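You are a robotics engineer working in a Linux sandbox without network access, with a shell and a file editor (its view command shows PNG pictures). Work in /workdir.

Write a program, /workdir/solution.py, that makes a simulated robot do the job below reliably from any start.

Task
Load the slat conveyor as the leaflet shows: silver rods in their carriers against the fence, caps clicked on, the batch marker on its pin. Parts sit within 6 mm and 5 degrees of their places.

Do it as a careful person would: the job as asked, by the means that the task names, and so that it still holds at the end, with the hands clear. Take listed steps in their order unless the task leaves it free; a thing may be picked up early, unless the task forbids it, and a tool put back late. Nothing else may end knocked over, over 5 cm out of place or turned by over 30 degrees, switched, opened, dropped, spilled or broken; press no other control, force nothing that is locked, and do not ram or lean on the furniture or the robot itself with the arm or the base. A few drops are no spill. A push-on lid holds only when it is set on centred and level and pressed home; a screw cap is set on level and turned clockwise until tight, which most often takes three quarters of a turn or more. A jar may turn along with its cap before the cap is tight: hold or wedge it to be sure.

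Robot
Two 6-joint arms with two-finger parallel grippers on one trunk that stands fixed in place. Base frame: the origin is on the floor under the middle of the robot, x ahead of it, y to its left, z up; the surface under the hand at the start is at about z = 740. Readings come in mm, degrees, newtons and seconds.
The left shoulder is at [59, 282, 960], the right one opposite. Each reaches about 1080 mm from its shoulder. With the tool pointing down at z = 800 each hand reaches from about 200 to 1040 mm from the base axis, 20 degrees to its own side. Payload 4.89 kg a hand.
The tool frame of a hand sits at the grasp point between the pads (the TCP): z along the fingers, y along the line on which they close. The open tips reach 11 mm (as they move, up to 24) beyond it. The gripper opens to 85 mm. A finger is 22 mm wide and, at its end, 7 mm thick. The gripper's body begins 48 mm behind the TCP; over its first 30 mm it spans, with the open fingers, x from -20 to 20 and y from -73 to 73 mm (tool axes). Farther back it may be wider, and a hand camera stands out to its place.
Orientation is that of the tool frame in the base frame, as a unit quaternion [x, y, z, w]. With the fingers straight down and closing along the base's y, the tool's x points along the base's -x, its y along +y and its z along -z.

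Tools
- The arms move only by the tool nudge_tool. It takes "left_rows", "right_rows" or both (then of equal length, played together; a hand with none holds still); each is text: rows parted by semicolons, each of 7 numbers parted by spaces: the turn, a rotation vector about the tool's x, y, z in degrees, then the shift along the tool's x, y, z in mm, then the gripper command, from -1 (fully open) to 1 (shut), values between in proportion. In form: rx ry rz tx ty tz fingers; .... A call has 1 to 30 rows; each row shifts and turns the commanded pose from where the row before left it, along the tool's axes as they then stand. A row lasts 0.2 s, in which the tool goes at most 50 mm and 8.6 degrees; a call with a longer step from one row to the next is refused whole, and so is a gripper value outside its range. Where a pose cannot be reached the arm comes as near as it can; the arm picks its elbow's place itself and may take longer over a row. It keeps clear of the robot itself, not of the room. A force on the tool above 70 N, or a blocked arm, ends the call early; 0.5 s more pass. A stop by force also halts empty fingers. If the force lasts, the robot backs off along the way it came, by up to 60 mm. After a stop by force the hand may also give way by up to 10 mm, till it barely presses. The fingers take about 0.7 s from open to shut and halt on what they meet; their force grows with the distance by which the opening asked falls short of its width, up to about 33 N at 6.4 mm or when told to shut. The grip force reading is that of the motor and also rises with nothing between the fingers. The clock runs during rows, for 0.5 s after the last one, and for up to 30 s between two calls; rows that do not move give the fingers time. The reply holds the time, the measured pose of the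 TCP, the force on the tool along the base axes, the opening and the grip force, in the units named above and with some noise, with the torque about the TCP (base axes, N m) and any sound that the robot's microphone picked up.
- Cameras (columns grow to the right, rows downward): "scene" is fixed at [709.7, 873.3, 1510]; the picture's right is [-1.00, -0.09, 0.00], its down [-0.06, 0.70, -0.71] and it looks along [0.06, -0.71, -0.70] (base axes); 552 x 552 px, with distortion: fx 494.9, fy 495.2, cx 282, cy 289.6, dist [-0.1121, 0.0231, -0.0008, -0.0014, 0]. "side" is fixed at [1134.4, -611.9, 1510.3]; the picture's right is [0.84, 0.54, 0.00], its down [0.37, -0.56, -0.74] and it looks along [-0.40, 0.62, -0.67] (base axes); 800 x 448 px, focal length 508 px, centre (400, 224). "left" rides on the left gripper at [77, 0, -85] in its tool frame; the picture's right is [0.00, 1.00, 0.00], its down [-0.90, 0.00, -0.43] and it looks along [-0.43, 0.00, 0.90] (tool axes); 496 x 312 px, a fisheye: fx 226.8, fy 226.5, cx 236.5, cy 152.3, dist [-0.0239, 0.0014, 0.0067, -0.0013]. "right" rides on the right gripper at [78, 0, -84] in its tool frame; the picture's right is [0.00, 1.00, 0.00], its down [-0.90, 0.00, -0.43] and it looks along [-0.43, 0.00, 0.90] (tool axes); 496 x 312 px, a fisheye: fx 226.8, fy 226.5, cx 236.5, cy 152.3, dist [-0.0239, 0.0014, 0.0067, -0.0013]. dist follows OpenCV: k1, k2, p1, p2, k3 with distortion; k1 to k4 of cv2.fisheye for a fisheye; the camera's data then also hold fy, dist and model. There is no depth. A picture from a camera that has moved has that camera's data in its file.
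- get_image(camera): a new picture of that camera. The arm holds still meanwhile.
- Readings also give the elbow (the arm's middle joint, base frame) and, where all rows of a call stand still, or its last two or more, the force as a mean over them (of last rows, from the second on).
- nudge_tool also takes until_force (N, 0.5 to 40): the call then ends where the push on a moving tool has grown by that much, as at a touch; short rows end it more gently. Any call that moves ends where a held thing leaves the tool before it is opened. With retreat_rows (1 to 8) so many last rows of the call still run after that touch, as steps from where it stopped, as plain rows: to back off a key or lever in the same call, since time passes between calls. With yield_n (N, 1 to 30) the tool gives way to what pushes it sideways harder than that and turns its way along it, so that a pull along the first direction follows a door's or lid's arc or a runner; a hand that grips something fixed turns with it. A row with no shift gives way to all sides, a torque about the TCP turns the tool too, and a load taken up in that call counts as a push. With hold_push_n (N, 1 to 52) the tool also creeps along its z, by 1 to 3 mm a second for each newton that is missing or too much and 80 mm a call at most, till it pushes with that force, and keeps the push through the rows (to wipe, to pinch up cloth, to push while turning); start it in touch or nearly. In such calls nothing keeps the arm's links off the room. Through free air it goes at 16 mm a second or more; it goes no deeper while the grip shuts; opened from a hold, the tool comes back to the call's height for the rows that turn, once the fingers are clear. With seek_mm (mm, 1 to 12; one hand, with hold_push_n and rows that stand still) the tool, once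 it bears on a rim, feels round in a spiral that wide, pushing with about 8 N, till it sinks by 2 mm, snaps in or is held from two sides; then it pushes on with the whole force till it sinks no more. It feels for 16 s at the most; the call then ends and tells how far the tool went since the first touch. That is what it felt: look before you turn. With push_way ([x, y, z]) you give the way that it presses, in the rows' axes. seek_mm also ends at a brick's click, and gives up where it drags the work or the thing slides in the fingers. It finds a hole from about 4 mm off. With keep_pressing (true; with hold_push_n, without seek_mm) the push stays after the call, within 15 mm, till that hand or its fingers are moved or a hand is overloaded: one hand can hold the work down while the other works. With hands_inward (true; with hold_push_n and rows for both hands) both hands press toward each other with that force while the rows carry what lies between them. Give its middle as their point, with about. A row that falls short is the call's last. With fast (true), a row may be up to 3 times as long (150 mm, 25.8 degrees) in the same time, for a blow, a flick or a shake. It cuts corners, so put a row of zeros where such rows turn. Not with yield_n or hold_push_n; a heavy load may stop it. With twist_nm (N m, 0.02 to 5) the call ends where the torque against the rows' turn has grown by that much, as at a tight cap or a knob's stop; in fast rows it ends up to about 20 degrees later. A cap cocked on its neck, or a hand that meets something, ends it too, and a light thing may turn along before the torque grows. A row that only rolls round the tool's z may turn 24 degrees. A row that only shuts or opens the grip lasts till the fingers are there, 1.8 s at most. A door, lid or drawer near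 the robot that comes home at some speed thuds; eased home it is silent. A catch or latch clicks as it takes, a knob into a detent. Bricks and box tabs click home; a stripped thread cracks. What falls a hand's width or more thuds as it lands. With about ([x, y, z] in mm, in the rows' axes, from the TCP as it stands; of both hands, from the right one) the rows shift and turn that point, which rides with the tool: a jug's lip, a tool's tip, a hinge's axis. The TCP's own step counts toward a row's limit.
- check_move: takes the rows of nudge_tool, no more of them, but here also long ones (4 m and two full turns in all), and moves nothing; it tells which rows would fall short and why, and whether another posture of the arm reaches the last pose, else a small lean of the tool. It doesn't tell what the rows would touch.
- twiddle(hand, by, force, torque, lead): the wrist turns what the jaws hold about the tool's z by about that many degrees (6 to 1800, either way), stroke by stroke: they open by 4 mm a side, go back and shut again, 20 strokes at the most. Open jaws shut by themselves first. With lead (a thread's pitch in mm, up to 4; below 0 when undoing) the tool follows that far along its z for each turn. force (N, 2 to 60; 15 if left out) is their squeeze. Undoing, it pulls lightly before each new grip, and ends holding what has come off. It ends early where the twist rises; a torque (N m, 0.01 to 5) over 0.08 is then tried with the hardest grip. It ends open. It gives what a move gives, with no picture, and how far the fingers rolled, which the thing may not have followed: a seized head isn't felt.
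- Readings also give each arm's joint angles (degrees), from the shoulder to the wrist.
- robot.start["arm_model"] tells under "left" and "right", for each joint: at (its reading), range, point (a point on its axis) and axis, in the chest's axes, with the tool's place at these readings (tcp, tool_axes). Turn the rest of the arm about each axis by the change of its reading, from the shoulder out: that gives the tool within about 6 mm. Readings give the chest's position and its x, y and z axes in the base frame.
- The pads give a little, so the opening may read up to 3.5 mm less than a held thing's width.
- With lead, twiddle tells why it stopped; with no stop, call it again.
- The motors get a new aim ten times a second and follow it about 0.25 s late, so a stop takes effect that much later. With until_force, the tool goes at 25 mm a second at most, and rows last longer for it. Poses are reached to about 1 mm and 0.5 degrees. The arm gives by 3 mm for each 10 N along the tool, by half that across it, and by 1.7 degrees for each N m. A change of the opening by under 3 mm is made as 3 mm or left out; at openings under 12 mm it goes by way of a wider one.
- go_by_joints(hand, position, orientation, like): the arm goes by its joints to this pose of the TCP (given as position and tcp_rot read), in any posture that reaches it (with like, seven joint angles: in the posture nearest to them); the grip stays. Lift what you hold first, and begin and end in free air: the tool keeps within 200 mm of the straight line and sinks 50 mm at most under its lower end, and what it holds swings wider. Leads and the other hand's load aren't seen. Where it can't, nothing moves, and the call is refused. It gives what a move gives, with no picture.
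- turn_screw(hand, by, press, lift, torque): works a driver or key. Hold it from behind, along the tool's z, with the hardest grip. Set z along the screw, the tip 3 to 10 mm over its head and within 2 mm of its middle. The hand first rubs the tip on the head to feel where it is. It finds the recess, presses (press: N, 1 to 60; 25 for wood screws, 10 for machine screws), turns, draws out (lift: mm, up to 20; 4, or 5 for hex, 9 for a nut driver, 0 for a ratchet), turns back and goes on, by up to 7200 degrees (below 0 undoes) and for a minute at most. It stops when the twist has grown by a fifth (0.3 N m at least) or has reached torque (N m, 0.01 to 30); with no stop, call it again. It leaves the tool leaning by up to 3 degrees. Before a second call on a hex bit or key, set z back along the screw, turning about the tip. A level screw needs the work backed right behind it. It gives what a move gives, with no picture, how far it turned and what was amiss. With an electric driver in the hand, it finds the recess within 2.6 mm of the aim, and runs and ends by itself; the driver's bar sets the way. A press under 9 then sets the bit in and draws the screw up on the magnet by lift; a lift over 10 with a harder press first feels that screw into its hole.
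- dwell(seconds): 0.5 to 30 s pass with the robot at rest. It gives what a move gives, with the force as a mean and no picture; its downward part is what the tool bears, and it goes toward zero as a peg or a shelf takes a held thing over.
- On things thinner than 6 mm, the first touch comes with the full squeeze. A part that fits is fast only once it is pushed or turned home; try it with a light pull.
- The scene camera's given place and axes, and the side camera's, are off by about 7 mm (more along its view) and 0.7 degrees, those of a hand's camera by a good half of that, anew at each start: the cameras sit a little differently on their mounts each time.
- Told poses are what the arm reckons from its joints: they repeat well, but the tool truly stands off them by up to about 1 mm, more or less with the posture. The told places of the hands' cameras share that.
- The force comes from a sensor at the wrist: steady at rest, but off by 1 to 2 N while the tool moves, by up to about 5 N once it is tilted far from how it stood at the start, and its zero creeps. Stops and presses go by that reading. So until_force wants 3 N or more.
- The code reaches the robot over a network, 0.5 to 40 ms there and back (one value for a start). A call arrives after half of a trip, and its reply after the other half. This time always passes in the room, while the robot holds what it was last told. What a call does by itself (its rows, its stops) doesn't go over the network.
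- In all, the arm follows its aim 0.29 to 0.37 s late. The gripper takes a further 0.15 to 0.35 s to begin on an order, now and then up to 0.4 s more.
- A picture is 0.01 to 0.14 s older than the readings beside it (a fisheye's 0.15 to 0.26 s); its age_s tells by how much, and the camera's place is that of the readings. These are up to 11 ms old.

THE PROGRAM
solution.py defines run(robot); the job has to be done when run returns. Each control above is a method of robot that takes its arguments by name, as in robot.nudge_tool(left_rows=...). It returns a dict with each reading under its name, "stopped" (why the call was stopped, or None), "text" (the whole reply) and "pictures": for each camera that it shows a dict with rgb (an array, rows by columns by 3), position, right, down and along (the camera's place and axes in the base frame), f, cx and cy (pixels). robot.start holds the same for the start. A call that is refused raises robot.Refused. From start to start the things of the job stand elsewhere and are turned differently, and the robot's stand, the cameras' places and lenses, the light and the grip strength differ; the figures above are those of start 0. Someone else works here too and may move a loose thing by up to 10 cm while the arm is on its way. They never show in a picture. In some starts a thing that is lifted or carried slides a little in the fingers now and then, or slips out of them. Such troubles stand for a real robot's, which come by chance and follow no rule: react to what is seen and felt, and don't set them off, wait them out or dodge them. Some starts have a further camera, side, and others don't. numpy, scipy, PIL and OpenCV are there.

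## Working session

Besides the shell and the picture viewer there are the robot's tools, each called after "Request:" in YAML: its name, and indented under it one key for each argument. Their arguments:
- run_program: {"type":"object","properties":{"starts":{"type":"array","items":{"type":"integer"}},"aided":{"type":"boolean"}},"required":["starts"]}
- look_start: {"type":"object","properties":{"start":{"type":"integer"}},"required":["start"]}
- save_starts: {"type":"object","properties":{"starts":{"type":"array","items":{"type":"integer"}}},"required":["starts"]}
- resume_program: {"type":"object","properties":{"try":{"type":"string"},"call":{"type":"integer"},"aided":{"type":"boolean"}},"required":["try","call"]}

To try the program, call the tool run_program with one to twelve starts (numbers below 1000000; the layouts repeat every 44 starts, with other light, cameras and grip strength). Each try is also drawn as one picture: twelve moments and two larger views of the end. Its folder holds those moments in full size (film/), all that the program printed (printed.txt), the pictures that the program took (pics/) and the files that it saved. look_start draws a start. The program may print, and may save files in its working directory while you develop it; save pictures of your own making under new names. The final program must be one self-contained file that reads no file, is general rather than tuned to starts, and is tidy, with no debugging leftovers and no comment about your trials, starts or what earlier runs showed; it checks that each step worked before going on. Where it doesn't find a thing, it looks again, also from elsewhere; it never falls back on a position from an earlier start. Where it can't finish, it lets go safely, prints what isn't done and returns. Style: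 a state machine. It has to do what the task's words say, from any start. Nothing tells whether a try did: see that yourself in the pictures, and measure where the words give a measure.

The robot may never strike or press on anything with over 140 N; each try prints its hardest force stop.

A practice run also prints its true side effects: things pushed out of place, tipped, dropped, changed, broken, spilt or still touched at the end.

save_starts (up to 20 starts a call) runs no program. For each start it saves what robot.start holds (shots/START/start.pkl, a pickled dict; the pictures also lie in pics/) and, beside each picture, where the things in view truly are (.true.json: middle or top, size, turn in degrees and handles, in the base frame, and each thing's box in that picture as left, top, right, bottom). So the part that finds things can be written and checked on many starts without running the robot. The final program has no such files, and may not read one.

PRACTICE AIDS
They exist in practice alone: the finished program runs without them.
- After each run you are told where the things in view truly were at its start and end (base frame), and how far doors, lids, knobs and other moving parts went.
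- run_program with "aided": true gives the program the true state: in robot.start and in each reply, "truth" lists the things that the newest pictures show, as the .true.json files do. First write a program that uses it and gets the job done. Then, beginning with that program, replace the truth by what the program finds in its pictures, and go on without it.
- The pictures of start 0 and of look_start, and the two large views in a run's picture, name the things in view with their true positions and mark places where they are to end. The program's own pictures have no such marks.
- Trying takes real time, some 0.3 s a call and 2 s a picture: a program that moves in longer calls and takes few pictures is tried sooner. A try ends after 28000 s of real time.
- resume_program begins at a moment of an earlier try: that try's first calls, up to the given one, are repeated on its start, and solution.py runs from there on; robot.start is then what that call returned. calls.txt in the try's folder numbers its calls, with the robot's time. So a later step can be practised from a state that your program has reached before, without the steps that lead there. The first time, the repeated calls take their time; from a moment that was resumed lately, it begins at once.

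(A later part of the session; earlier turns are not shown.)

Request:
run_program:
  starts: [96,97,98,99,100,101,102,104,105,106,107,132]
  aided: true

```text
start 96: the program ran to its end; ended at 1010 s after 555 calls; force stops 0; side effects: none; picture: runs/021_start96/film.png
truly, at the start (base frame, mm): medium silver rod middle [770.0, -368.0, 752.0], turned -83.0 degrees; thin silver rod middle [793.0, 466.0, 750.0], turned -114.0 degrees; thick silver rod middle [779.0, 300.0, 756.0], turned 84.0 degrees; thin silver rod middle [804.0, -305.0, 750.0], turned 82.0 degrees; medium silver rod middle [797.0, 375.0, 752.0], turned -83.0 degrees; thick silver rod middle [753.0, -443.0, 756.0], turned 89.0 degrees; thin silver rod middle [772.0, 243.0, 750.0], turned -88.0 degrees; batch marker middle [989.0, 342.0, 771.0], turned -75.0 degrees; blue rod cap middle [855.0, -16.0, 749.0], turned 38.0 degrees; red rod cap middle [733.0, -51.0, 749.0], turned 15.0 degrees; yellow rod cap middle [782.0, -141.0, 749.0], turned 25.0 degrees; red rod cap middle [758.0, 89.0, 749.0], turned 122.0 degrees; blue rod cap middle [791.0, -78.0, 749.0], turned -93.0 degrees; yellow rod cap middle [834.0, 151.0, 749.0], turned 29.0 degrees; red rod cap middle [776.0, -13.0, 749.0], turned 96.0 degrees
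truly, at the end (base frame, mm): medium silver rod middle [926.0, -87.0, 843.0], turned -90.0 degrees; thin silver rod middle [926.0, 87.0, 841.0], turned -90.0 degrees; thick silver rod middle [926.0, 29.0, 847.0], turned -90.0 degrees; thin silver rod middle [926.0, -203.0, 841.0], turned -90.0 degrees; medium silver rod middle [926.0, 144.0, 843.0], turned -90.0 degrees; thick silver rod middle [926.0, -145.0, 847.0], turned -90.0 degrees; thin silver rod middle [926.0, -29.0, 841.0], turned -90.0 degrees; batch marker middle [958.0, 203.0, 846.0], turned -75.0 degrees; blue rod cap middle [843.0, -87.0, 843.0], turned 90.0 degrees; red rod cap middle [843.0, -29.0, 841.0], turned 90.0 degrees; yellow rod cap middle [843.0, -145.0, 847.0], turned 90.0 degrees; red rod cap middle [843.0, 87.0, 841.0], turned -90.0 degrees; blue rod cap middle [843.0, 145.0, 843.0], turned 90.0 degrees; yellow rod cap middle [843.0, 28.0, 847.0], turned 90.0 degrees; red rod cap middle [843.0, -203.0, 841.0], turned -90.0 degrees
[34] grasp: the blue cap is no longer where it was
[79] carry: a move ended early (stopped in row 21 (right hand): the held thing left the tool; the commanded pose is now the measured one)

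start 97: the program ran to its end; ended at 911 s after 505 calls; force stops 0; side effects: none; picture: runs/021_start97/film.png
truly, at the start (base frame, mm): medium silver rod middle [867.0, -346.0, 752.0], turned -91.0 degrees; thin silver rod middle [924.0, 471.0, 750.0], turned -62.0 degrees; thick silver rod middle [851.0, 293.0, 756.0], turned 89.0 degrees; thin silver rod middle [841.0, -260.0, 750.0], turned 75.0 degrees; medium silver rod middle [804.0, 376.0, 752.0], turned -95.0 degrees; thick silver rod middle [921.0, -435.0, 756.0], turned 120.0 degrees; thin silver rod middle [831.0, 236.0, 750.0], turned -90.0 degrees; batch marker middle [967.0, 376.0, 771.0], turned -50.0 degrees; blue rod cap middle [844.0, 66.0, 749.0], turned -7.0 degrees; red rod cap middle [759.0, -122.0, 749.0], turned -69.0 degrees; yellow rod cap middle [831.0, -127.0, 749.0], turned 15.0 degrees; red rod cap middle [822.0, 144.0, 749.0], turned 62.0 degrees; blue rod cap middle [806.0, -47.0, 749.0], turned 112.0 degrees; yellow rod cap middle [783.0, 23.0, 749.0], turned 38.0 degrees; red rod cap middle [757.0, 146.0, 749.0], turned -104.0 degrees
truly, at the end (base frame, mm): medium silver rod middle [975.0, -87.0, 843.0], turned -90.0 degrees; thin silver rod middle [976.0, 87.0, 841.0], turned -90.0 degrees; thick silver rod middle [976.0, -145.0, 847.0], turned -90.0 degrees; thin silver rod middle [976.0, -203.0, 841.0], turned -90.0 degrees; medium silver rod middle [976.0, 145.0, 843.0], turned -90.0 degrees; thick silver rod middle [976.0, 28.0, 847.0], turned -90.0 degrees; thin silver rod middle [976.0, -28.0, 841.0], turned -90.0 degrees; batch marker middle [1008.0, 203.0, 846.0], turned -51.0 degrees; blue rod cap middle [893.0, 145.0, 843.0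], turned 90.0 degrees; red rod cap middle [893.0, -203.0, 841.0], turned -90.0 degrees; yellow rod cap middle [893.0, -145.0, 847.0], turned 90.0 degrees; red rod cap middle [893.0, -28.0, 841.0], turned -90.0 degrees; blue rod cap middle [892.0, -87.0, 843.0], turned 90.0 degrees; yellow rod cap middle [893.0, 28.0, 847.0], turned -90.0 degrees; red rod cap middle [893.0, 87.0, 841.0], turned -90.0 degrees
[398] grasp: the yellow cap is no longer where it was

start 98: the program ran to its end; ended at 924 s after 492 calls; force stops 0; side effects: none; picture: runs/021_start98/film.png
truly, at the start (base frame, mm): medium silver rod middle [714.0, -397.0, 752.0], turned -85.0 degrees; thin silver rod middle [782.0, 408.0, 750.0], turned -84.0 degrees; thick silver rod middle [691.0, 256.0, 756.0], turned 82.0 degrees; thin silver rod middle [699.0, -259.0, 750.0], turned 127.0 degrees; medium silver rod middle [759.0, 341.0, 752.0], turned -91.0 degrees; thick silver rod middle [710.0, -520.0, 756.0], turned 106.0 degrees; thin silver rod middle [648.0, 175.0, 750.0], turned -89.0 degrees; batch marker middle [975.0, 293.0, 771.0], turned 19.0 degrees; blue rod cap middle [717.0, -6.0, 749.0], turned 7.0 degrees; red rod cap middle [723.0, -110.0, 749.0], turned 129.0 degrees; yellow rod cap middle [573.0, -229.0, 749.0], turned -94.0 degrees; red rod cap middle [652.0, 105.0, 749.0], turned 8.0 degrees; blue rod cap middle [675.0, -150.0, 749.0], turned 17.0 degrees; yellow rod cap middle [728.0, 82.0, 749.0], turned 168.0 degrees; red rod cap middle [632.0, 34.0, 749.0], turned 15.0 degrees
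truly, at the end (base frame, mm): medium silver rod middle [825.0, -137.0, 843.0], turned -90.0 degrees; thin silver rod middle [826.0, 37.0, 841.0], turned -89.0 degrees; thick silver rod middle [825.0, -22.0, 847.0], turned -90.0 degrees; thin silver rod middle [825.0, -254.0, 841.0], turned -90.0 degrees; medium silver rod middle [825.0, 94.0, 843.0], turned -90.0 degrees; thick silver rod middle [825.0, -195.0, 847.0], turned -90.0 degrees; thin silver rod middle [826.0, -79.0, 841.0], turned -90.0 degrees; batch marker middle [858.0, 153.0, 846.0], turned -169.0 degrees; blue rod cap middle [742.0, 94.0, 843.0], turned -90.0 degrees; red rod cap middle [742.0, -253.0, 841.0], turned -90.0 degrees; yellow rod cap middle [742.0, -195.0, 847.0], turned -90.0 degrees; red rod cap middle [743.0, -80.0, 841.0], turned 90.0 degrees; blue rod cap middle [742.0, -137.0, 843.0], turned 90.0 degrees; yellow rod cap middle [742.0, -22.0, 847.0], turned -90.0 degrees; red rod cap middle [743.0, 36.0, 841.0], turned -89.0 degrees
[235] grasp: a move ended early (stopped in row 9 (left hand): the held thing left the tool; the commanded pose is now the measured one)

start 99: the program ran to its end; ended at 817 s after 460 calls; force stops 0; side effects: none; picture: runs/021_start99/film.png
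truly, at the start (base frame, mm): medium silver rod middle [780.0, -235.0, 752.0], turned -84.0 degrees; thin silver rod middle [784.0, 556.0, 750.0], turned -92.0 degrees; thick silver rod middle [704.0, 410.0, 756.0], turned 95.0 degrees; thin silver rod middle [782.0, -149.0, 750.0], turned 68.0 degrees; medium silver rod middle [753.0, 480.0, 752.0], turned -83.0 degrees; thick silver rod middle [823.0, -355.0, 756.0], turned 92.0 degrees; thin silver rod middle [756.0, 317.0, 750.0], turned -90.0 degrees; batch marker middle [963.0, 423.0, 771.0], turned -30.0 degrees; blue rod cap middle [805.0, 138.0, 749.0], turned 119.0 degrees; red rod cap middle [718.0, -26.0, 749.0], turned 87.0 degrees; yellow rod cap middle [635.0, -89.0, 749.0], turned 14.0 degrees; red rod cap middle [716.0, 239.0, 749.0], turned 149.0 degrees; blue rod cap middle [772.0, 28.0, 749.0], turned -1.0 degrees; yellow rod cap middle [661.0, 124.0, 749.0], turned -55.0 degrees; red rod cap middle [782.0, -25.0, 749.0], turned 71.0 degrees
truly, at the end (base frame, mm): medium silver rod middle [875.0, 13.0, 843.0], turned -90.0 degrees; thin silver rod middle [875.0, 187.0, 841.0], turned -90.0 degrees; thick silver rod middle [875.0, 130.0, 847.0], turned -90.0 degrees; thin silver rod middle [876.0, -103.0, 841.0], turned -90.0 degrees; medium silver rod middle [875.0, 244.0, 843.0], turned -90.0 degrees; thick silver rod middle [876.0, -44.0, 847.0], turned -90.0 degrees; thin silver rod middle [876.0, 71.0, 841.0], turned -90.0 degrees; batch marker middle [908.0, 303.0, 846.0], turned 0.0 degrees; blue rod cap middle [792.0, 244.0, 843.0], turned -90.0 degrees; red rod cap middle [793.0, -103.0, 841.0], turned -90.0 degrees; yellow rod cap middle [793.0, -45.0, 847.0], turned 90.0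 degrees; red rod cap middle [792.0, 186.0, 841.0], turned -90.0 degrees; blue rod cap middle [792.0, 13.0, 843.0], turned 90.0 degrees; yellow rod cap middle [792.0, 129.0, 847.0], turned -90.0 degrees; red rod cap middle [793.0, 70.0, 841.0], turned 90.0 degrees

start 100: the program ran to its end; ended at 768 s after 444 calls; force stops 0; side effects: none; picture: runs/021_start100/film.png
truly, at the start (base frame, mm): medium silver rod middle [745.0, -223.0, 752.0], turned -91.0 degrees; thin silver rod middle [700.0, 572.0, 750.0], turned -119.0 degrees; thick silver rod middle [793.0, 402.0, 756.0], turned 86.0 degrees; thin silver rod middle [708.0, -166.0, 750.0], turned 82.0 degrees; medium silver rod middle [735.0, 476.0, 752.0], turned -92.0 degrees; thick silver rod middle [748.0, -336.0, 756.0], turned 121.0 degrees; thin silver rod middle [741.0, 275.0, 750.0], turned -76.0 degrees; batch marker middle [1047.0, 417.0, 771.0], turned -9.0 degrees; blue rod cap middle [696.0, 152.0, 749.0], turned -175.0 degrees; red rod cap middle [662.0, 7.0, 749.0], turned -41.0 degrees; yellow rod cap middle [755.0, -103.0, 749.0], turned -105.0 degrees; red rod cap middle [625.0, 211.0, 749.0], turned 146.0 degrees; blue rod cap middle [770.0, -27.0, 749.0], turned 43.0 degrees; yellow rod cap middle [773.0, 133.0, 749.0], turned -34.0 degrees; red rod cap middle [722.0, 29.0, 749.0], turned 71.0 degrees
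truly, at the end (base frame, mm): medium silver rod middle [876.0, 13.0, 843.0], turned -90.0 degrees; thin silver rod middle [876.0, 187.0, 841.0], turned -90.0 degrees; thick silver rod middle [875.0, 129.0, 847.0], turned -90.0 degrees; thin silver rod middle [874.0, -103.0, 841.0], turned -90.0 degrees; medium silver rod middle [876.0, 245.0, 843.0], turned -90.0 degrees; thick silver rod middle [876.0, -45.0, 847.0], turned -90.0 degrees; thin silver rod middle [876.0, 71.0, 841.0], turned -90.0 degrees; batch marker middle [908.0, 303.0, 846.0], turned -9.0 degrees; blue rod cap middle [793.0, 244.0, 843.0], turned 90.0 degrees; red rod cap middle [793.0, 70.0, 841.0], turned -90.0 degrees; yellow rod cap middle [793.0, -45.0, 847.0], turned 90.0 degrees; red rod cap middle [793.0, 187.0, 841.0], turned 90.0 degrees; blue rod cap middle [793.0, 13.0, 843.0], turned -90.0 degrees; yellow rod cap middle [792.0, 129.0, 847.0], turned 90.0 degrees; red rod cap middle [791.0, -103.0, 841.0], turned -90.0 degrees

start 101: the program ran to its end; ended at 870 s after 485 calls; force stops 0; side effects: none; picture: runs/021_start101/film.png
truly, at the start (base frame, mm): medium silver rod middle [839.0, -418.0, 752.0], turned -115.0 degrees; thin silver rod middle [747.0, 423.0, 750.0], turned -102.0 degrees; thick silver rod middle [721.0, 260.0, 756.0], turned 85.0 degrees; thin silver rod middle [775.0, -312.0, 750.0], turned 74.0 degrees; medium silver rod middle [711.0, 328.0, 752.0], turned -83.0 degrees; thick silver rod middle [815.0, -535.0, 756.0], turned 80.0 degrees; thin silver rod middle [698.0, 206.0, 750.0], turned -86.0 degrees; batch marker middle [895.0, 348.0, 771.0], turned -25.0 degrees; blue rod cap middle [767.0, 116.0, 749.0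], turned 106.0 degrees; red rod cap middle [677.0, -176.0, 749.0], turned 32.0 degrees; yellow rod cap middle [791.0, -101.0, 749.0], turned 153.0 degrees; red rod cap middle [634.0, 94.0, 749.0], turned -154.0 degrees; blue rod cap middle [645.0, -254.0, 749.0], turned -174.0 degrees; yellow rod cap middle [644.0, -12.0, 749.0], turned 73.0 degrees; red rod cap middle [612.0, -73.0, 749.0], turned -35.0 degrees
truly, at the end (base frame, mm): medium silver rod middle [876.0, -138.0, 843.0], turned -90.0 degrees; thin silver rod middle [875.0, 36.0, 841.0], turned -90.0 degrees; thick silver rod middle [875.0, -22.0, 847.0], turned -90.0 degrees; thin silver rod middle [875.0, -253.0, 841.0], turned -90.0 degrees; medium silver rod middle [876.0, 95.0, 843.0], turned -90.0 degrees; thick silver rod middle [876.0, -196.0, 847.0], turned -90.0 degrees; thin silver rod middle [876.0, -79.0, 841.0], turned -90.0 degrees; batch marker middle [908.0, 153.0, 846.0], turned -25.0 degrees; blue rod cap middle [793.0, 95.0, 843.0], turned -90.0 degrees; red rod cap middle [792.0, -254.0, 841.0], turned 90.0 degrees; yellow rod cap middle [793.0, -196.0, 847.0], turned 90.0 degrees; red rod cap middle [792.0, 36.0, 841.0], turned -90.0 degrees; blue rod cap middle [793.0, -138.0, 843.0], turned -90.0 degrees; yellow rod cap middle [792.0, -22.0, 847.0], turned 90.0 degrees; red rod cap middle [793.0, -79.0, 841.0], turned -90.0 degrees

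start 102: the program ran to its end; ended at 716 s after 410 calls; force stops 0; side effects: none; picture: runs/021_start102/film.png
truly, at the start (base frame, mm): medium silver rod middle [777.0, -275.0, 752.0], turned -109.0 degrees; thin silver rod middle [778.0, 574.0, 750.0], turned -88.0 degrees; thick silver rod middle [684.0, 415.0, 756.0], turned 83.0 degrees; thin silver rod middle [676.0, -181.0, 750.0], turned 91.0 degrees; medium silver rod middle [702.0, 481.0, 752.0], turned -93.0 degrees; thick silver rod middle [789.0, -383.0, 756.0], turned 89.0 degrees; thin silver rod middle [647.0, 349.0, 750.0], turned -91.0 degrees; batch marker middle [817.0, 390.0, 771.0], turned -134.0 degrees; blue rod cap middle [630.0, 286.0, 749.0], turned 53.0 degrees; red rod cap middle [595.0, 117.0, 749.0], turned 154.0 degrees; yellow rod cap middle [584.0, -132.0, 749.0], turned 91.0 degrees; red rod cap middle [692.0, 278.0, 749.0], turned 52.0 degrees; blue rod cap middle [663.0, -119.0, 749.0], turned -104.0 degrees; yellow rod cap middle [648.0, 128.0, 749.0], turned -86.0 degrees; red rod cap middle [597.0, 67.0, 749.0], turned 90.0 degrees
truly, at the end (base frame, mm): medium silver rod middle [825.0, 13.0, 843.0], turned -90.0 degrees; thin silver rod middle [826.0, 187.0, 841.0], turned -90.0 degrees; thick silver rod middle [825.0, 129.0, 847.0], turned -90.0 degrees; thin silver rod middle [826.0, -104.0, 841.0], turned -90.0 degrees; medium silver rod middle [825.0, 244.0, 843.0], turned -90.0 degrees; thick silver rod middle [826.0, -45.0, 847.0], turned -90.0 degrees; thin silver rod middle [826.0, 71.0, 841.0], turned -90.0 degrees; batch marker middle [858.0, 303.0, 846.0], turned -43.0 degrees; blue rod cap middle [742.0, 245.0, 843.0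], turned 90.0 degrees; red rod cap middle [743.0, 70.0, 841.0], turned 90.0 degrees; yellow rod cap middle [743.0, -45.0, 847.0], turned 90.0 degrees; red rod cap middle [743.0, 187.0, 841.0], turned -90.0 degrees; blue rod cap middle [742.0, 13.0, 843.0], turned -90.0 degrees; yellow rod cap middle [742.0, 129.0, 847.0], turned 90.0 degrees; red rod cap middle [743.0, -104.0, 841.0], turned 90.0 degrees

start 104: the program ran to its end; ended at 775 s after 443 calls; force stops 0; side effects: none; picture: runs/021_start104/film.png
truly, at the start (base frame, mm): medium silver rod middle [723.0, -361.0, 752.0], turned -112.0 degrees; thin silver rod middle [655.0, 449.0, 750.0], turned -64.0 degrees; thick silver rod middle [707.0, 306.0, 756.0], turned 83.0 degrees; thin silver rod middle [708.0, -265.0, 750.0], turned 84.0 degrees; medium silver rod middle [692.0, 368.0, 752.0], turned -87.0 degrees; thick silver rod middle [764.0, -454.0, 756.0], turned 89.0 degrees; thin silver rod middle [679.0, 246.0, 750.0], turned -89.0 degrees; batch marker middle [863.0, 310.0, 771.0], turned -77.0 degrees; blue rod cap middle [698.0, 106.0, 749.0], turned 75.0 degrees; red rod cap middle [657.0, -164.0, 749.0], turned -68.0 degrees; yellow rod cap middle [678.0, -94.0, 749.0], turned 83.0 degrees; red rod cap middle [582.0, 62.0, 749.0], turned -154.0 degrees; blue rod cap middle [693.0, -3.0, 749.0], turned 164.0 degrees; yellow rod cap middle [636.0, 10.0, 749.0], turned 21.0 degrees; red rod cap middle [578.0, -99.0, 749.0], turned 154.0 degrees
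truly, at the end (base frame, mm): medium silver rod middle [825.0, -87.0, 843.0], turned -90.0 degrees; thin silver rod middle [826.0, 86.0, 841.0], turned -90.0 degrees; thick silver rod middle [826.0, 29.0, 847.0], turned -90.0 degrees; thin silver rod middle [824.0, -204.0, 841.0], turned -90.0 degrees; medium silver rod middle [825.0, 144.0, 843.0], turned -90.0 degrees; thick silver rod middle [825.0, -146.0, 847.0], turned -90.0 degrees; thin silver rod middle [825.0, -30.0, 841.0], turned -90.0 degrees; batch marker middle [858.0, 204.0, 846.0], turned -17.0 degrees; blue rod cap middle [742.0, 144.0, 843.0], turned -90.0 degrees; red rod cap middle [741.0, -203.0, 841.0], turned 90.0 degrees; yellow rod cap middle [742.0, -146.0, 847.0], turned -90.0 degrees; red rod cap middle [743.0, 86.0, 841.0], turned -90.0 degrees; blue rod cap middle [742.0, -87.0, 843.0], turned 90.0 degrees; yellow rod cap middle [743.0, 28.0, 847.0], turned 90.0 degrees; red rod cap middle [741.0, -30.0, 841.0], turned 90.0 degrees

start 105: the program ran to its end; ended at 805 s after 447 calls; force stops 0; side effects: none; picture: runs/021_start105/film.png
truly, at the start (base frame, mm): medium silver rod middle [812.0, -345.0, 752.0], turned -90.0 degrees; thin silver rod middle [813.0, 503.0, 750.0], turned -118.0 degrees; thick silver rod middle [703.0, 302.0, 756.0], turned 88.0 degrees; thin silver rod middle [763.0, -231.0, 750.0], turned 117.0 degrees; medium silver rod middle [805.0, 376.0, 752.0], turned -91.0 degrees; thick silver rod middle [723.0, -427.0, 756.0], turned 66.0 degrees; thin silver rod middle [733.0, 223.0, 750.0], turned -96.0 degrees; batch marker middle [851.0, 307.0, 771.0], turned 69.0 degrees; blue rod cap middle [729.0, 75.0, 749.0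], turned 105.0 degrees; red rod cap middle [643.0, 70.0, 749.0], turned 64.0 degrees; yellow rod cap middle [635.0, -200.0, 749.0], turned -91.0 degrees; red rod cap middle [632.0, 158.0, 749.0], turned 51.0 degrees; blue rod cap middle [666.0, -120.0, 749.0], turned -18.0 degrees; yellow rod cap middle [753.0, -65.0, 749.0], turned -168.0 degrees; red rod cap middle [632.0, -39.0, 749.0], turned -70.0 degrees
truly, at the end (base frame, mm): medium silver rod middle [876.0, -87.0, 843.0], turned -90.0 degrees; thin silver rod middle [876.0, 87.0, 841.0], turned -90.0 degrees; thick silver rod middle [876.0, 28.0, 847.0], turned -90.0 degrees; thin silver rod middle [876.0, -203.0, 841.0], turned -90.0 degrees; medium silver rod middle [876.0, 145.0, 843.0], turned -90.0 degrees; thick silver rod middle [875.0, -145.0, 847.0], turned -90.0 degrees; thin silver rod middle [875.0, -29.0, 841.0], turned -89.0 degrees; batch marker middle [908.0, 203.0, 846.0], turned 124.0 degrees; blue rod cap middle [793.0, 145.0, 843.0], turned -90.0 degrees; red rod cap middle [791.0, -30.0, 841.0], turned 91.0 degrees; yellow rod cap middle [793.0, 28.0, 847.0], turned -90.0 degrees; red rod cap middle [793.0, 86.0, 841.0], turned 90.0 degrees; blue rod cap middle [793.0, -87.0, 843.0], turned -90.0 degrees; yellow rod cap middle [792.0, -144.0, 847.0], turned -90.0 degrees; red rod cap middle [793.0, -203.0, 841.0], turned -90.0 degrees
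[204] grasp: a move ended early (stopped in row 8 (left hand): the held thing left the tool; the commanded pose is now the measured one)

start 106: the program ran to its end; ended at 799 s after 460 calls; force stops 0; side effects: none; picture: runs/021_start106/film.png
truly, at the start (base frame, mm): medium silver rod middle [665.0, -278.0, 752.0], turned -90.0 degrees; thin silver rod middle [686.0, 531.0, 750.0], turned -55.0 degrees; thick silver rod middle [656.0, 355.0, 756.0], turned 87.0 degrees; thin silver rod middle [752.0, -221.0, 750.0], turned 90.0 degrees; medium silver rod middle [651.0, 424.0, 752.0], turned -89.0 degrees; thick silver rod middle [714.0, -358.0, 756.0], turned 80.0 degrees; thin silver rod middle [655.0, 296.0, 750.0], turned -92.0 degrees; batch marker middle [898.0, 361.0, 771.0], turned -152.0 degrees; blue rod cap middle [675.0, 107.0, 749.0], turned -66.0 degrees; red rod cap middle [564.0, 99.0, 749.0], turned 91.0 degrees; yellow rod cap middle [625.0, -129.0, 749.0], turned -4.0 degrees; red rod cap middle [725.0, 109.0, 749.0], turned 102.0 degrees; blue rod cap middle [628.0, -61.0, 749.0], turned 178.0 degrees; yellow rod cap middle [758.0, -10.0, 749.0], turned -95.0 degrees; red rod cap middle [696.0, 53.0, 749.0], turned -167.0 degrees
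truly, at the end (base frame, mm): medium silver rod middle [826.0, -37.0, 843.0], turned -90.0 degrees; thin silver rod middle [825.0, 137.0, 841.0], turned -89.0 degrees; thick silver rod middle [826.0, 78.0, 847.0], turned -90.0 degrees; thin silver rod middle [826.0, -153.0, 841.0], turned -90.0 degrees; medium silver rod middle [826.0, 195.0, 843.0], turned -90.0 degrees; thick silver rod middle [825.0, -96.0, 847.0], turned -90.0 degrees; thin silver rod middle [826.0, 21.0, 841.0], turned -90.0 degrees; batch marker middle [858.0, 253.0, 846.0], turned -92.0 degrees; blue rod cap middle [743.0, 195.0, 843.0], turned 90.0 degrees; red rod cap middle [742.0, 136.0, 841.0], turned 91.0 degrees; yellow rod cap middle [742.0, -95.0, 847.0], turned -90.0 degrees; red rod cap middle [743.0, 21.0, 841.0], turned 90.0 degrees; blue rod cap middle [743.0, -36.0, 843.0], turned 90.0 degrees; yellow rod cap middle [743.0, 78.0, 847.0], turned 90.0 degrees; red rod cap middle [743.0, -153.0, 841.0], turned 90.0 degrees

start 107: the program ran to its end; ended at 767 s after 446 calls; force stops 0; side effects: none; picture: runs/021_start107/film.png
truly, at the start (base frame, mm): medium silver rod middle [782.0, -348.0, 752.0], turned -100.0 degrees; thin silver rod middle [735.0, 482.0, 750.0], turned -70.0 degrees; thick silver rod middle [680.0, 304.0, 756.0], turned 94.0 degrees; thin silver rod middle [727.0, -274.0, 750.0], turned 84.0 degrees; medium silver rod middle [662.0, 384.0, 752.0], turned -88.0 degrees; thick silver rod middle [729.0, -440.0, 756.0], turned 112.0 degrees; thin silver rod middle [705.0, 237.0, 750.0], turned -85.0 degrees; batch marker middle [884.0, 342.0, 771.0], turned -137.0 degrees; blue rod cap middle [661.0, -12.0, 749.0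], turned -139.0 degrees; red rod cap middle [652.0, -88.0, 749.0], turned 70.0 degrees; yellow rod cap middle [606.0, -186.0, 749.0], turned -129.0 degrees; red rod cap middle [639.0, 167.0, 749.0], turned 77.0 degrees; blue rod cap middle [715.0, 9.0, 749.0], turned 39.0 degrees; yellow rod cap middle [670.0, 80.0, 749.0], turned 81.0 degrees; red rod cap middle [587.0, -134.0, 749.0], turned -95.0 degrees
truly, at the end (base frame, mm): medium silver rod middle [826.0, -87.0, 843.0], turned -90.0 degrees; thin silver rod middle [826.0, 87.0, 841.0], turned -90.0 degrees; thick silver rod middle [826.0, 29.0, 847.0], turned -90.0 degrees; thin silver rod middle [826.0, -203.0, 841.0], turned -90.0 degrees; medium silver rod middle [826.0, 145.0, 843.0], turned -90.0 degrees; thick silver rod middle [826.0, -145.0, 847.0], turned -90.0 degrees; thin silver rod middle [826.0, -29.0, 841.0], turned -90.0 degrees; batch marker middle [858.0, 203.0, 846.0], turned -137.0 degrees; blue rod cap middle [743.0, 145.0, 843.0], turned -90.0 degrees; red rod cap middle [743.0, -203.0, 841.0], turned 90.0 degrees; yellow rod cap middle [743.0, -145.0, 847.0], turned -90.0 degrees; red rod cap middle [742.0, 87.0, 841.0], turned 90.0 degrees; blue rod cap middle [743.0, -87.0, 843.0], turned -90.0 degrees; yellow rod cap middle [743.0, 28.0, 847.0], turned -90.0 degrees; red rod cap middle [743.0, -28.0, 841.0], turned -90.0 degrees

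start 132: the program ran to its end; ended at 1195 s after 707 calls; force stops 0; side effects: none; picture: runs/021_start132/film.png
truly, at the start (base frame, mm): medium silver rod middle [720.0, -284.0, 752.0], turned -95.0 degrees; thin silver rod middle [711.0, 522.0, 750.0], turned -80.0 degrees; thick silver rod middle [736.0, 360.0, 756.0], turned 94.0 degrees; thin silver rod middle [788.0, -225.0, 750.0], turned 95.0 degrees; medium silver rod middle [754.0, 423.0, 752.0], turned -97.0 degrees; thick silver rod middle [764.0, -344.0, 756.0], turned 95.0 degrees; thin silver rod middle [715.0, 302.0, 750.0], turned -95.0 degrees; batch marker middle [889.0, 360.0, 771.0], turned -72.0 degrees; blue rod cap middle [734.0, 196.0, 749.0], turned 105.0 degrees; red rod cap middle [770.0, 3.0, 749.0], turned -161.0 degrees; yellow rod cap middle [684.0, -165.0, 749.0], turned 45.0 degrees; red rod cap middle [664.0, 209.0, 749.0], turned -9.0 degrees; blue rod cap middle [753.0, -133.0, 749.0], turned -115.0 degrees; yellow rod cap middle [715.0, 125.0, 749.0], turned 29.0 degrees; red rod cap middle [668.0, -36.0, 749.0], turned 85.0 degrees
truly, at the end (base frame, mm): medium silver rod middle [876.0, -38.0, 843.0], turned -90.0 degrees; thin silver rod middle [876.0, 137.0, 841.0], turned -90.0 degrees; thick silver rod middle [876.0, 79.0, 847.0], turned -90.0 degrees; thin silver rod middle [875.0, -153.0, 841.0], turned -90.0 degrees; medium silver rod middle [876.0, 195.0, 843.0], turned -90.0 degrees; thick silver rod middle [875.0, -95.0, 847.0], turned -90.0 degrees; thin silver rod middle [876.0, 21.0, 841.0], turned -90.0 degrees; batch marker middle [908.0, 253.0, 846.0], turned -11.0 degrees; blue rod cap middle [793.0, 194.0, 843.0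], turned -90.0 degrees; red rod cap middle [792.0, -153.0, 841.0], turned -90.0 degrees; yellow rod cap middle [792.0, -95.0, 847.0], turned 90.0 degrees; red rod cap middle [793.0, 137.0, 841.0], turned -90.0 degrees; blue rod cap middle [793.0, -38.0, 843.0], turned 90.0 degrees; yellow rod cap middle [793.0, 79.0, 847.0], turned 90.0 degrees; red rod cap middle [793.0, 21.0, 841.0], turned 90.0 degrees
[299] set marker: the marker does not go onto its pin
[362] set marker: the marker does not go onto its pin
[427] set marker: the marker does not go onto its pin
[604] grasp: a move ended early (stopped in row 9 (right hand): the held thing left the tool; the commanded pose is now the measured one)
```

```bash
cd /workdir/w; python3 a8.py 021_start96 021_start98 021_start105 021_start132; grep -n -E "plan 7|hold marker|threaded marker|inspect marker|width marker|PRINT" ../runs/021_start132/dev.txt | cut -c1-260 | head -70; for s in 96 97 98 99 100 101 102 104 105 106 107; do echo $s $(grep -c "threaded marker" ../runs/021_start$s/dev.txt) $(grep -c -E "threaded (red|blue|yellow)" ../runs/021_start$s/dev.txt); done
```

```text
== 021_start96
    28 detour blue cap [-103.  -16.    9.] [ 0.  0. -1.] -> [-265.   25.    9.] [-0. -0. -1.]
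    34 PRINT ['grasp: the blue cap is no longer where it was']
    64 detour blue cap [-133.  -72.    9.] [ 0.  0. -1.] -> [-265. -125.    9.] [-0. -0. -1.]
79 carry nat blue cap [-133.  -72.    9.] hand [-256. -125.   73.] -> [([-305.0, -96.0, 9.0], [-0.0, -0.0, 1.0], np.float64(0.5))]
    109 detour yellow cap [-124.  151.    9.] [ 0.  0. -1.] -> [-265.  150.    9.] [-0. -0. -1.]
    286 detour 20 mm rod [-154. -305.   10.] [-1.   0.1  0. ] -> [-190. -300.   10.] [0.5 0.9 0. ]
    438 detour blue cap [-305.  -96.    9.] [-0. -0.  1.] -> [-240.   -75.    13.5] [0.5 0.9 0. ]
== 021_start98
    28 detour red cap [-134.  -60.    9.] [ 0.  0. -1.] -> [-190.  -25.    9.] [-0. -0. -1.]
    47 detour yellow cap [-131.  132.    9.] [ 0.  0. -1.] -> [-265.    0.    9.] [-0. -0. -1.]
235 grasp nat marker [117. 343.  31.] hand [113. 342. 128.] -> [([135.0, 380.0, 14.0], [-0.5, -0.9, 0.0], np.float64(0.0))]
    264 detour marker [135. 380.  14.] [-0.5 -0.9  0. ] -> [-40. 375.  14.] [1. 0. 0.]
== 021_start105
204 grasp nat marker [-57. 306.  31.] hand [-59. 308. 110.] -> [([-58.0, 307.0, 31.0], [0.0, 0.0, -1.0], np.float64(0.6))]
== 021_start132
    299 PRINT ['set marker: the marker does not go onto its pin']
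    362 PRINT ['set marker: the marker does not go onto its pin']
    427 PRINT ['set marker: the marker does not go onto its pin']
604 grasp nat red cap [-138.  -47.    9.] hand [-178.  -48.  112.] -> [([-94.0, -36.0, 9.0], [-0.0, -0.0, 1.0], np.float64(0.4))]
    633 detour red cap [-94. -36.   9.] [-0. -0.  1.] -> [-190.  -25.   11.] [-1.  0.  0.]
109:215 t389 plan 7 left marker@[-19.3 309.9  31. ]^[0.0, 0.0, -1.0] [-21.2 313.2  41.5 -60.   20. ] 52.00 drop(marker@[  0.  203.  106.2]^[-0.0, -0.0, -1.0] y0 True)
110:219 t399 inspect marker@[-19.3 309.9  31. ]^[0.0, 0.0, -1.0] fit(marker@[-19.  308.8  31. ]^[0.0, 0.0, -1.0] q0.94 n70)
112:222 t403 inspect marker@[-19.  308.8  31. ]^[0.0, 0.0, -1.0] fit(marker@[-19.3 308.8  31. ]^[0.0, 0.0, -1.0] q1.00 n70)
113:224 t407 width marker 27.60 [ 0.7  0.1 -0.5]
115:227 t412 hold marker@[ -0.6 203.2 150.8]^[0.01, -0.01, -1.0] fit(marker@[ -1.1 203.  150.8]^[0.01, -0.01, -1.0] q1.00 n30)
117:231 t420 threaded marker [0. 0. 0.] 11.43 [-0.5  1.5  1. ]
118:237 t428 threaded marker [1.6 0.  0. ] 21.97 [-4.2  1.4 -0.7]
119:244 t438 threaded marker [-1.6  0.   0. ] 13.50 [ 4.   1.3 -1.2]
120:251 t449 threaded marker [0.  1.6 0. ] 11.43 [-0.5  0.5  0.9]
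121:258 t460 threaded marker [ 0.  -1.6  0. ] 11.33 [-1.4  2.6 -0.1]
122:265 t468 threaded marker [1.9 1.9 0. ] 32.90 [-1.1  1.3 -0.1]
123:272 t476 threaded marker [-1.9 -1.9  0. ] 33.00 [-1.1  2.2 -0.3]
124:279 t486 threaded marker [ 1.9 -1.9  0. ] 24.83 [-2.8  6.5  0.3]
125:286 t494 threaded marker [-1.9  1.9  0. ] 30.83 [-0.6  1.3 -0.9]
126:291 t501 threaded marker [3.3 0.  0. ] 23.35 [-3.7  0.9  0.5]
127:298 t511 threaded marker [-3.3  0.   0. ] 24.14 [3.2 1.6 1.3]
128:299 t512 PRINT set marker: the marker does not go onto its pin
131:303 t517 hold marker@[ -1.8 203.1 151.1]^[-0.01, -0.01, -1.0] fit(marker@[ -2.6 203.5 141.3]^[-0.01, -0.01, -1.0] q0.62 n40)
133:305 t521 threaded marker [0. 0. 0.] 30.34 [-0.6  1.6  1.2]
134:308 t525 threaded marker [1.6 0.  0. ] 30.44 [-1.2  1.5  0.5]
135:312 t530 threaded marker [-1.6  0.   0. ] 29.06 [-1.6  0.9  0.2]
136:316 t535 threaded marker [0.  1.6 0. ] 30.44 [-1.3  1.6  0.5]
137:323 t544 threaded marker [ 0.  -1.6  0. ] 30.54 [-0.8  1.4  0.3]
138:330 t552 threaded marker [1.9 1.9 0. ] 30.83 [-0.8  1.2  1. ]
139:337 t561 threaded marker [-1.9 -1.9  0. ] 28.77 [-1.   2.8  0.8]
140:344 t570 threaded marker [ 1.9 -1.9  0. ] 30.54 [-0.6  0.8  1.3]
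141:347 t574 threaded marker [-1.9  1.9  0. ] 29.06 [-2.3  1.1  0.4]
142:354 t583 threaded marker [3.3 0.  0. ] 30.93 [-0.5  0.9  0.5]
143:361 t593 threaded marker [-3.3  0.   0. ] 16.06 [0.7 1.5 0. ]
144:362 t594 PRINT set marker: the marker does not go onto its pin
147:366 t600 hold marker@[ -0.4 203.2 151.5]^[0.0, -0.01, -1.0] fit(marker@[  0.2 203.  148.3]^[0.0, -0.01, -1.0] q0.53 n40)
149:368 t603 threaded marker [0. 0. 0.] 28.96 [-1.5  0.9  0.9]
150:371 t608 threaded marker [1.6 0.  0. ] 29.45 [-0.7  1.4  0.8]
151:375 t615 threaded marker [-1.6  0.   0. ] 12.32 [ 0.2  1.6 -0.7]
152:382 t624 threaded marker [0.  1.6 0. ] 29.36 [-0.8  1.2  0.7]
153:388 t631 threaded marker [ 0.  -1.6  0. ] 29.26 [-0.6  1.4  0.6]
154:395 t640 threaded marker [1.9 1.9 0. ] 29.36 [-1.   0.8  0.8]
155:399 t645 threaded marker [-1.9 -1.9  0. ] 27.39 [-1.9  1.9  0.5]
156:405 t653 threaded marker [ 1.9 -1.9  0. ] 29.75 [-1.1  2.3  0.6]
157:412 t662 threaded marker [-1.9  1.9  0. ] 27.09 [-2.2  1.2  0. ]
158:419 t670 threaded marker [3.3 0.  0. ] 29.85 [-0.8  1.4  0.9]
159:426 t681 threaded marker [-3.3  0.   0. ] 13.99 [ 0.1  1.2 -0.1]
160:427 t682 PRINT set marker: the marker does not go onto its pin
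163:431 t688 hold marker@[-40.3 349.7  76.8]^[0.0, -0.01, -1.0] fit(marker@[-36.1 349.8  71.9]^[0.01, -0.01, -1.0] q1.00 n46)
168:439 t701 plan 7 left marker@[-40. 350.  31.]^[-0.0, -0.0, -1.0] [-43.8 350.   41.5   0.   20. ] 52.00 drop(marker@[  0.  203.  106.2]^[-0.0, -0.0, -1.0] y0 True)
169:442 t704 inspect marker@[-40. 350.  31.]^[-0.0, -0.0, -1.0] fit(marker@[-40.1 350.2  31. ]^[0.0, 0.0, -1.0] q1.00 n70)
171:445 t708 inspect marker@[-40.1 350.2  31. ]^[0.0, 0.0, -1.0] fit(marker@[-40.1 350.1  31. ]^[0.0, 0.0, -1.0] q1.00 n70)
172:447 t711 width marker 27.10 [-0.   0.1 -0.5]
174:450 t717 hold marker@[ -1.3 202.7 150.9]^[-0.0, -0.0, -1.0] fit(marker@[ -1.5 202.7 151.2]^[-0.0, -0.0, -1.0] q1.00 n30)
176:456 t728 threaded marker [0. 0. 0.] 0.20 [-0.4  1.5  1.5]
277:604 t991 PRINT grasp: a move ended early (stopped in row 9 (right hand): the held thing left the tool; the commanded pose is now the measured one)
96 1 7
97 1 10
98 1 7
99 1 7
100 1 7
101 1 7
102 1 7
104 2 7
105 1 7
106 1 7
107 1 7
```

```bash
cd /workdir/w; cat a9.py; python3 a9.py 021_start132 226 275 marker | cut -c1-220
```

```text
from ld import *
R=Run(sys.argv[1]);key=sys.argv[4]
for n in range(int(sys.argv[2]),int(sys.argv[3])+1):
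    nm,kw,r=R.L[n];h=kw.get('camera') or [k for k in kw if 'rows' in k][0][:-5]
    if nm!='get_image':
        p,A=R.f.from_base(np.array(r[h+'_position']),Rotation.from_quat(r[h+'_tcp_rot']).as_matrix())
        print(n,p.round(1),A[:,2].round(2),r[h+'_width'],r[h+'_force'],['%s^%s'%(q.centre.round(1),q.axis.round(2)) for q in R.truth(n) if key in q.name and np.linalg.norm(q.centre-p)<90])
226 [ -4.2 203.3 160.8] [ 0.35 -0.   -0.94] 27.6 [-1.2, 1.4, -1.0] ['[ -1.6 202.5 151.5]^[-0. -0. -1.]']
228 [ -3.  203.6 149.5] [ 0.34 -0.   -0.94] 27.6 [-0.1, 1.4, -0.5] ['[ -0.6 202.5 140.5]^[-0. -0. -1.]']
229 [ -2.7 202.4 149.3] [ 0.34 -0.   -0.94] 27.6 [0.0, 1.3, -0.5] ['[ -0.6 201.5 139.5]^[-0. -0. -1.]']
230 [ -3.  203.4 149.4] [ 0.34 -0.   -0.94] 27.6 [0.1, 1.3, -0.3] ['[ -0.6 202.5 139.5]^[-0. -0. -1.]']
231 [ -2.3 203.6 127.6] [ 0.34 -0.   -0.94] 27.6 [-0.5, 1.5, 1.0] ['[  0.4 202.5 106.5]^[-0. -0. -1.]']
232 [ -2.5 203.5 148.5] [ 0.34 -0.   -0.94] 27.6 [-1.0, 1.5, -0.7] ['[  0.4 202.5 127.5]^[-0. -0. -1.]']
233 [ -1.9 203.4 148.7] [ 0.34 -0.   -0.94] 27.6 [-3.7, 1.0, 0.0] ['[  1.4 202.5 127.5]^[-0. -0. -1.]']
234 [ -1.9 203.1 148.8] [ 0.34  0.   -0.94] 27.6 [-4.4, 1.1, -1.6] ['[  1.4 202.5 127.5]^[-0. -0. -1.]']
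235 [ -2.  203.3 148.8] [ 0.35 -0.   -0.94] 27.6 [-5.2, 0.9, -0.7] ['[  1.4 202.5 127.5]^[ 0.    0.02 -1.  ]']
236 [ -1.3 203.3 149.4] [ 0.34 -0.   -0.94] 27.6 [-5.7, 0.8, -1.7] ['[  1.4 202.5 128.5]^[ 0.    0.02 -1.  ]']
237 [ -1.1 203.  138.2] [ 0.35 -0.   -0.94] 27.6 [-4.2, 1.4, -0.7] ['[  2.4 202.5 117.5]^[ 0.01  0.05 -1.  ]']
238 [ -0.5 203.6 150.2] [ 0.35 -0.   -0.94] 27.6 [-3.3, -0.2, -2.4] ['[  2.4 202.5 129.5]^[ 0.01  0.05 -1.  ]']
239 [ -2.2 203.3 151. ] [ 0.36 -0.   -0.93] 27.6 [1.7, 1.4, 1.7] ['[  1.4 202.5 129.5]^[ 0.01  0.05 -1.  ]']
240 [ -4.1 203.4 150.6] [ 0.35  0.   -0.94] 27.6 [3.2, 0.3, 2.5] ['[ -0.6 202.5 129.5]^[ 0.    0.02 -1.  ]']
241 [ -4.3 203.4 150.5] [ 0.35  0.   -0.94] 27.6 [2.5, 0.0, 4.4] ['[ -1.6 202.5 129.5]^[ 0.    0.02 -1.  ]']
242 [ -5.  203.  149.9] [ 0.35  0.   -0.94] 27.6 [2.1, 1.6, 5.3] ['[ -1.6 202.5 129.5]^[ 0.01  0.05 -1.  ]']
243 [ -4.5 203.4 144.3] [ 0.34 -0.   -0.94] 27.6 [3.6, -0.4, -0.3] ['[ -1.6 202.5 123.5]^[ 0.01  0.07 -1.  ]']
244 [ -3.7 203.3 129.7] [ 0.34 -0.   -0.94] 27.6 [4.0, 1.3, -1.2] ['[ -0.6 202.5 108.5]^[ 0.01  0.07 -1.  ]']
245 [ -4.9 203.5 149.1] [ 0.34 -0.01 -0.94] 27.6 [2.7, 0.0, -1.7] ['[ -2.6 202.5 128.5]^[ 0.01  0.07 -1.  ]']
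246 [ -4.3 204.4 149.7] [ 0.33 -0.01 -0.94] 27.6 [-0.9, -1.7, -1.3] ['[ -1.6 203.5 128.5]^[ 0.01  0.05 -1.  ]']
247 [ -4.1 204.2 149.4] [ 0.34 -0.   -0.94] 27.6 [-3.7, -3.6, 0.1] ['[ -1.6 203.5 128.5]^[ 0.01  0.07 -1.  ]']
248 [ -3.4 204.2 149. ] [ 0.34 -0.   -0.94] 27.6 [-4.5, -3.2, 0.3] ['[ -0.6 203.5 128.5]^[ 0.01  0.03 -1.  ]']
249 [ -2.5 203.9 149.1] [ 0.34 -0.   -0.94] 27.6 [-4.2, -5.6, -1.1] ['[  0.4 203.5 128.5]^[ 0.    0.02 -1.  ]']
250 [ -2.6 204.2 149.1] [ 0.34 -0.   -0.94] 27.6 [-3.3, -6.7, -1.3] ['[  0.4 203.5 128.5]^[ 0.    0.02 -1.  ]']
251 [ -2.5 204.1 127.6] [ 0.34 -0.   -0.94] 27.6 [-0.5, 0.5, 0.9] ['[  0.4 203.5 106.5]^[ 0.    0.02 -1.  ]']
252 [ -2.8 203.9 149.1] [ 0.34 -0.   -0.94] 27.6 [-0.9, 1.2, -0.5] ['[  0.4 203.5 128.5]^[ 0.    0.02 -1.  ]']
253 [ -2.5 202.8 149.3] [ 0.34  0.   -0.94] 27.6 [-2.5, 5.1, -0.4] ['[  0.4 202.5 128.5]^[ 0.    0.02 -1.  ]']
254 [ -2.8 202.5 149.2] [ 0.34  0.01 -0.94] 27.6 [0.1, 7.5, -0.2] ['[  0.4 201.5 128.5]^[ 0.    0.02 -1.  ]']
255 [ -3.2 202.3 149.1] [ 0.35  0.   -0.94] 27.6 [0.1, 8.7, -0.3] ['[ -0.6 202.5 128.5]^[ 0.    0.02 -1.  ]']
256 [ -2.8 202.3 149.1] [ 0.34  0.   -0.94] 27.6 [-0.4, 10.2, 0.0] ['[  0.4 202.5 128.5]^[ 0.    0.02 -1.  ]']
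257 [ -2.8 202.2 149. ] [ 0.34  0.01 -0.94] 27.6 [-1.5, 11.6, -0.2] ['[  0.4 201.5 128.5]^[ 0.    0.02 -1.  ]']
258 [ -2.5 202.3 127.5] [ 0.34  0.01 -0.94] 27.6 [-1.4, 2.6, -0.1] ['[  0.4 201.5 106.5]^[-0. -0. -1.]']
259 [ -2.5 202.4 148.6] [ 0.34  0.01 -0.94] 27.6 [-0.6, 1.7, -0.9] ['[  0.4 201.5 127.5]^[-0. -0. -1.]']
260 [ -1.9 203.7 149. ] [ 0.34 -0.   -0.94] 27.6 [-3.0, -2.5, -0.4] ['[  1.4 203.5 127.5]^[ 0.    0.02 -1.  ]']
261 [ -1.2 203.9 148.7] [ 0.34 -0.   -0.94] 27.6 [-6.1, -4.5, 0.2] ['[  1.4 203.5 127.5]^[ 0.01  0.03 -1.  ]']
262 [ -1.2 204.  148.8] [ 0.34 -0.   -0.94] 27.6 [-4.7, -6.9, -1.3] ['[  1.4 203.5 127.5]^[ 0.01  0.03 -1.  ]']
263 [ -1.3 204.2 148.9] [ 0.34 -0.   -0.94] 27.6 [-5.2, -8.6, -1.2] ['[  1.4 203.5 127.5]^[ 0.01  0.03 -1.  ]']
264 [ -1.  204.5 149.2] [ 0.34 -0.01 -0.94] 27.6 [-4.9, -10.6, -2.5] ['[  1.4 203.5 128.5]^[ 0.01  0.05 -1.  ]']
265 [ -0.9 204.5 149.1] [ 0.35 -0.01 -0.94] 27.6 [-1.1, 1.3, -0.1] ['[  2.4 203.5 127.5]^[ 0.01  0.05 -1.  ]']
266 [ -0.8 204.5 152. ] [ 0.35 -0.01 -0.94] 27.6 [-0.9, 2.1, -1.4] ['[  2.4 203.5 130.5]^[ 0.01  0.05 -1.  ]']
267 [ -2.8 202.8 151.4] [ 0.36 -0.   -0.93] 27.6 [2.9, 5.5, 2.8] ['[  0.4 202.5 130.5]^[ 0.01  0.03 -1.  ]']
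268 [ -5.4 202.1 150.8] [ 0.35  0.   -0.94] 27.6 [1.9, 6.2, 5.4] ['[ -2.6 201.5 129.5]^[ 0.01  0.05 -1.  ]']
269 [ -5.3 201.9 150.7] [ 0.34  0.   -0.94] 27.6 [1.2, 8.3, 8.9] ['[ -2.6 201.5 129.5]^[ 0.01  0.05 -1.  ]']
270 [ -4.6 202.2 150.3] [ 0.34  0.   -0.94] 27.6 [1.2, 9.7, 10.0] ['[ -1.6 201.5 129.5]^[ 0.01  0.05 -1.  ]']
271 [ -4.5 202.2 150.1] [ 0.34  0.01 -0.94] 27.6 [0.3, 9.9, 11.4] ['[ -1.6 201.5 129.5]^[ 0.01  0.05 -1.  ]']
272 [ -4.6 202.2 149.8] [ 0.34  0.01 -0.94] 27.6 [-1.1, 2.2, -0.3] ['[ -1.6 201.5 129.5]^[ 0.01  0.07 -1.  ]']
273 [ -4.7 202.2 152.7] [ 0.34  0.   -0.94] 27.6 [0.1, 1.8, -0.5] ['[ -1.6 201.5 131.5]^[ 0.01  0.07 -1.  ]']
274 [ -1.3 202.  151.5] [ 0.33  0.01 -0.94] 27.6 [-4.9, 2.0, 3.7] ['[  1.4 201.5 130.5]^[ 0.01  0.03 -1.  ]']
275 [ -1.  202.  151.3] [ 0.35  0.   -0.94] 27.6 [-4.6, 4.0, 6.0] ['[  2.4 201.5 130.5]^[ 0.    0.02 -1.  ]']
```

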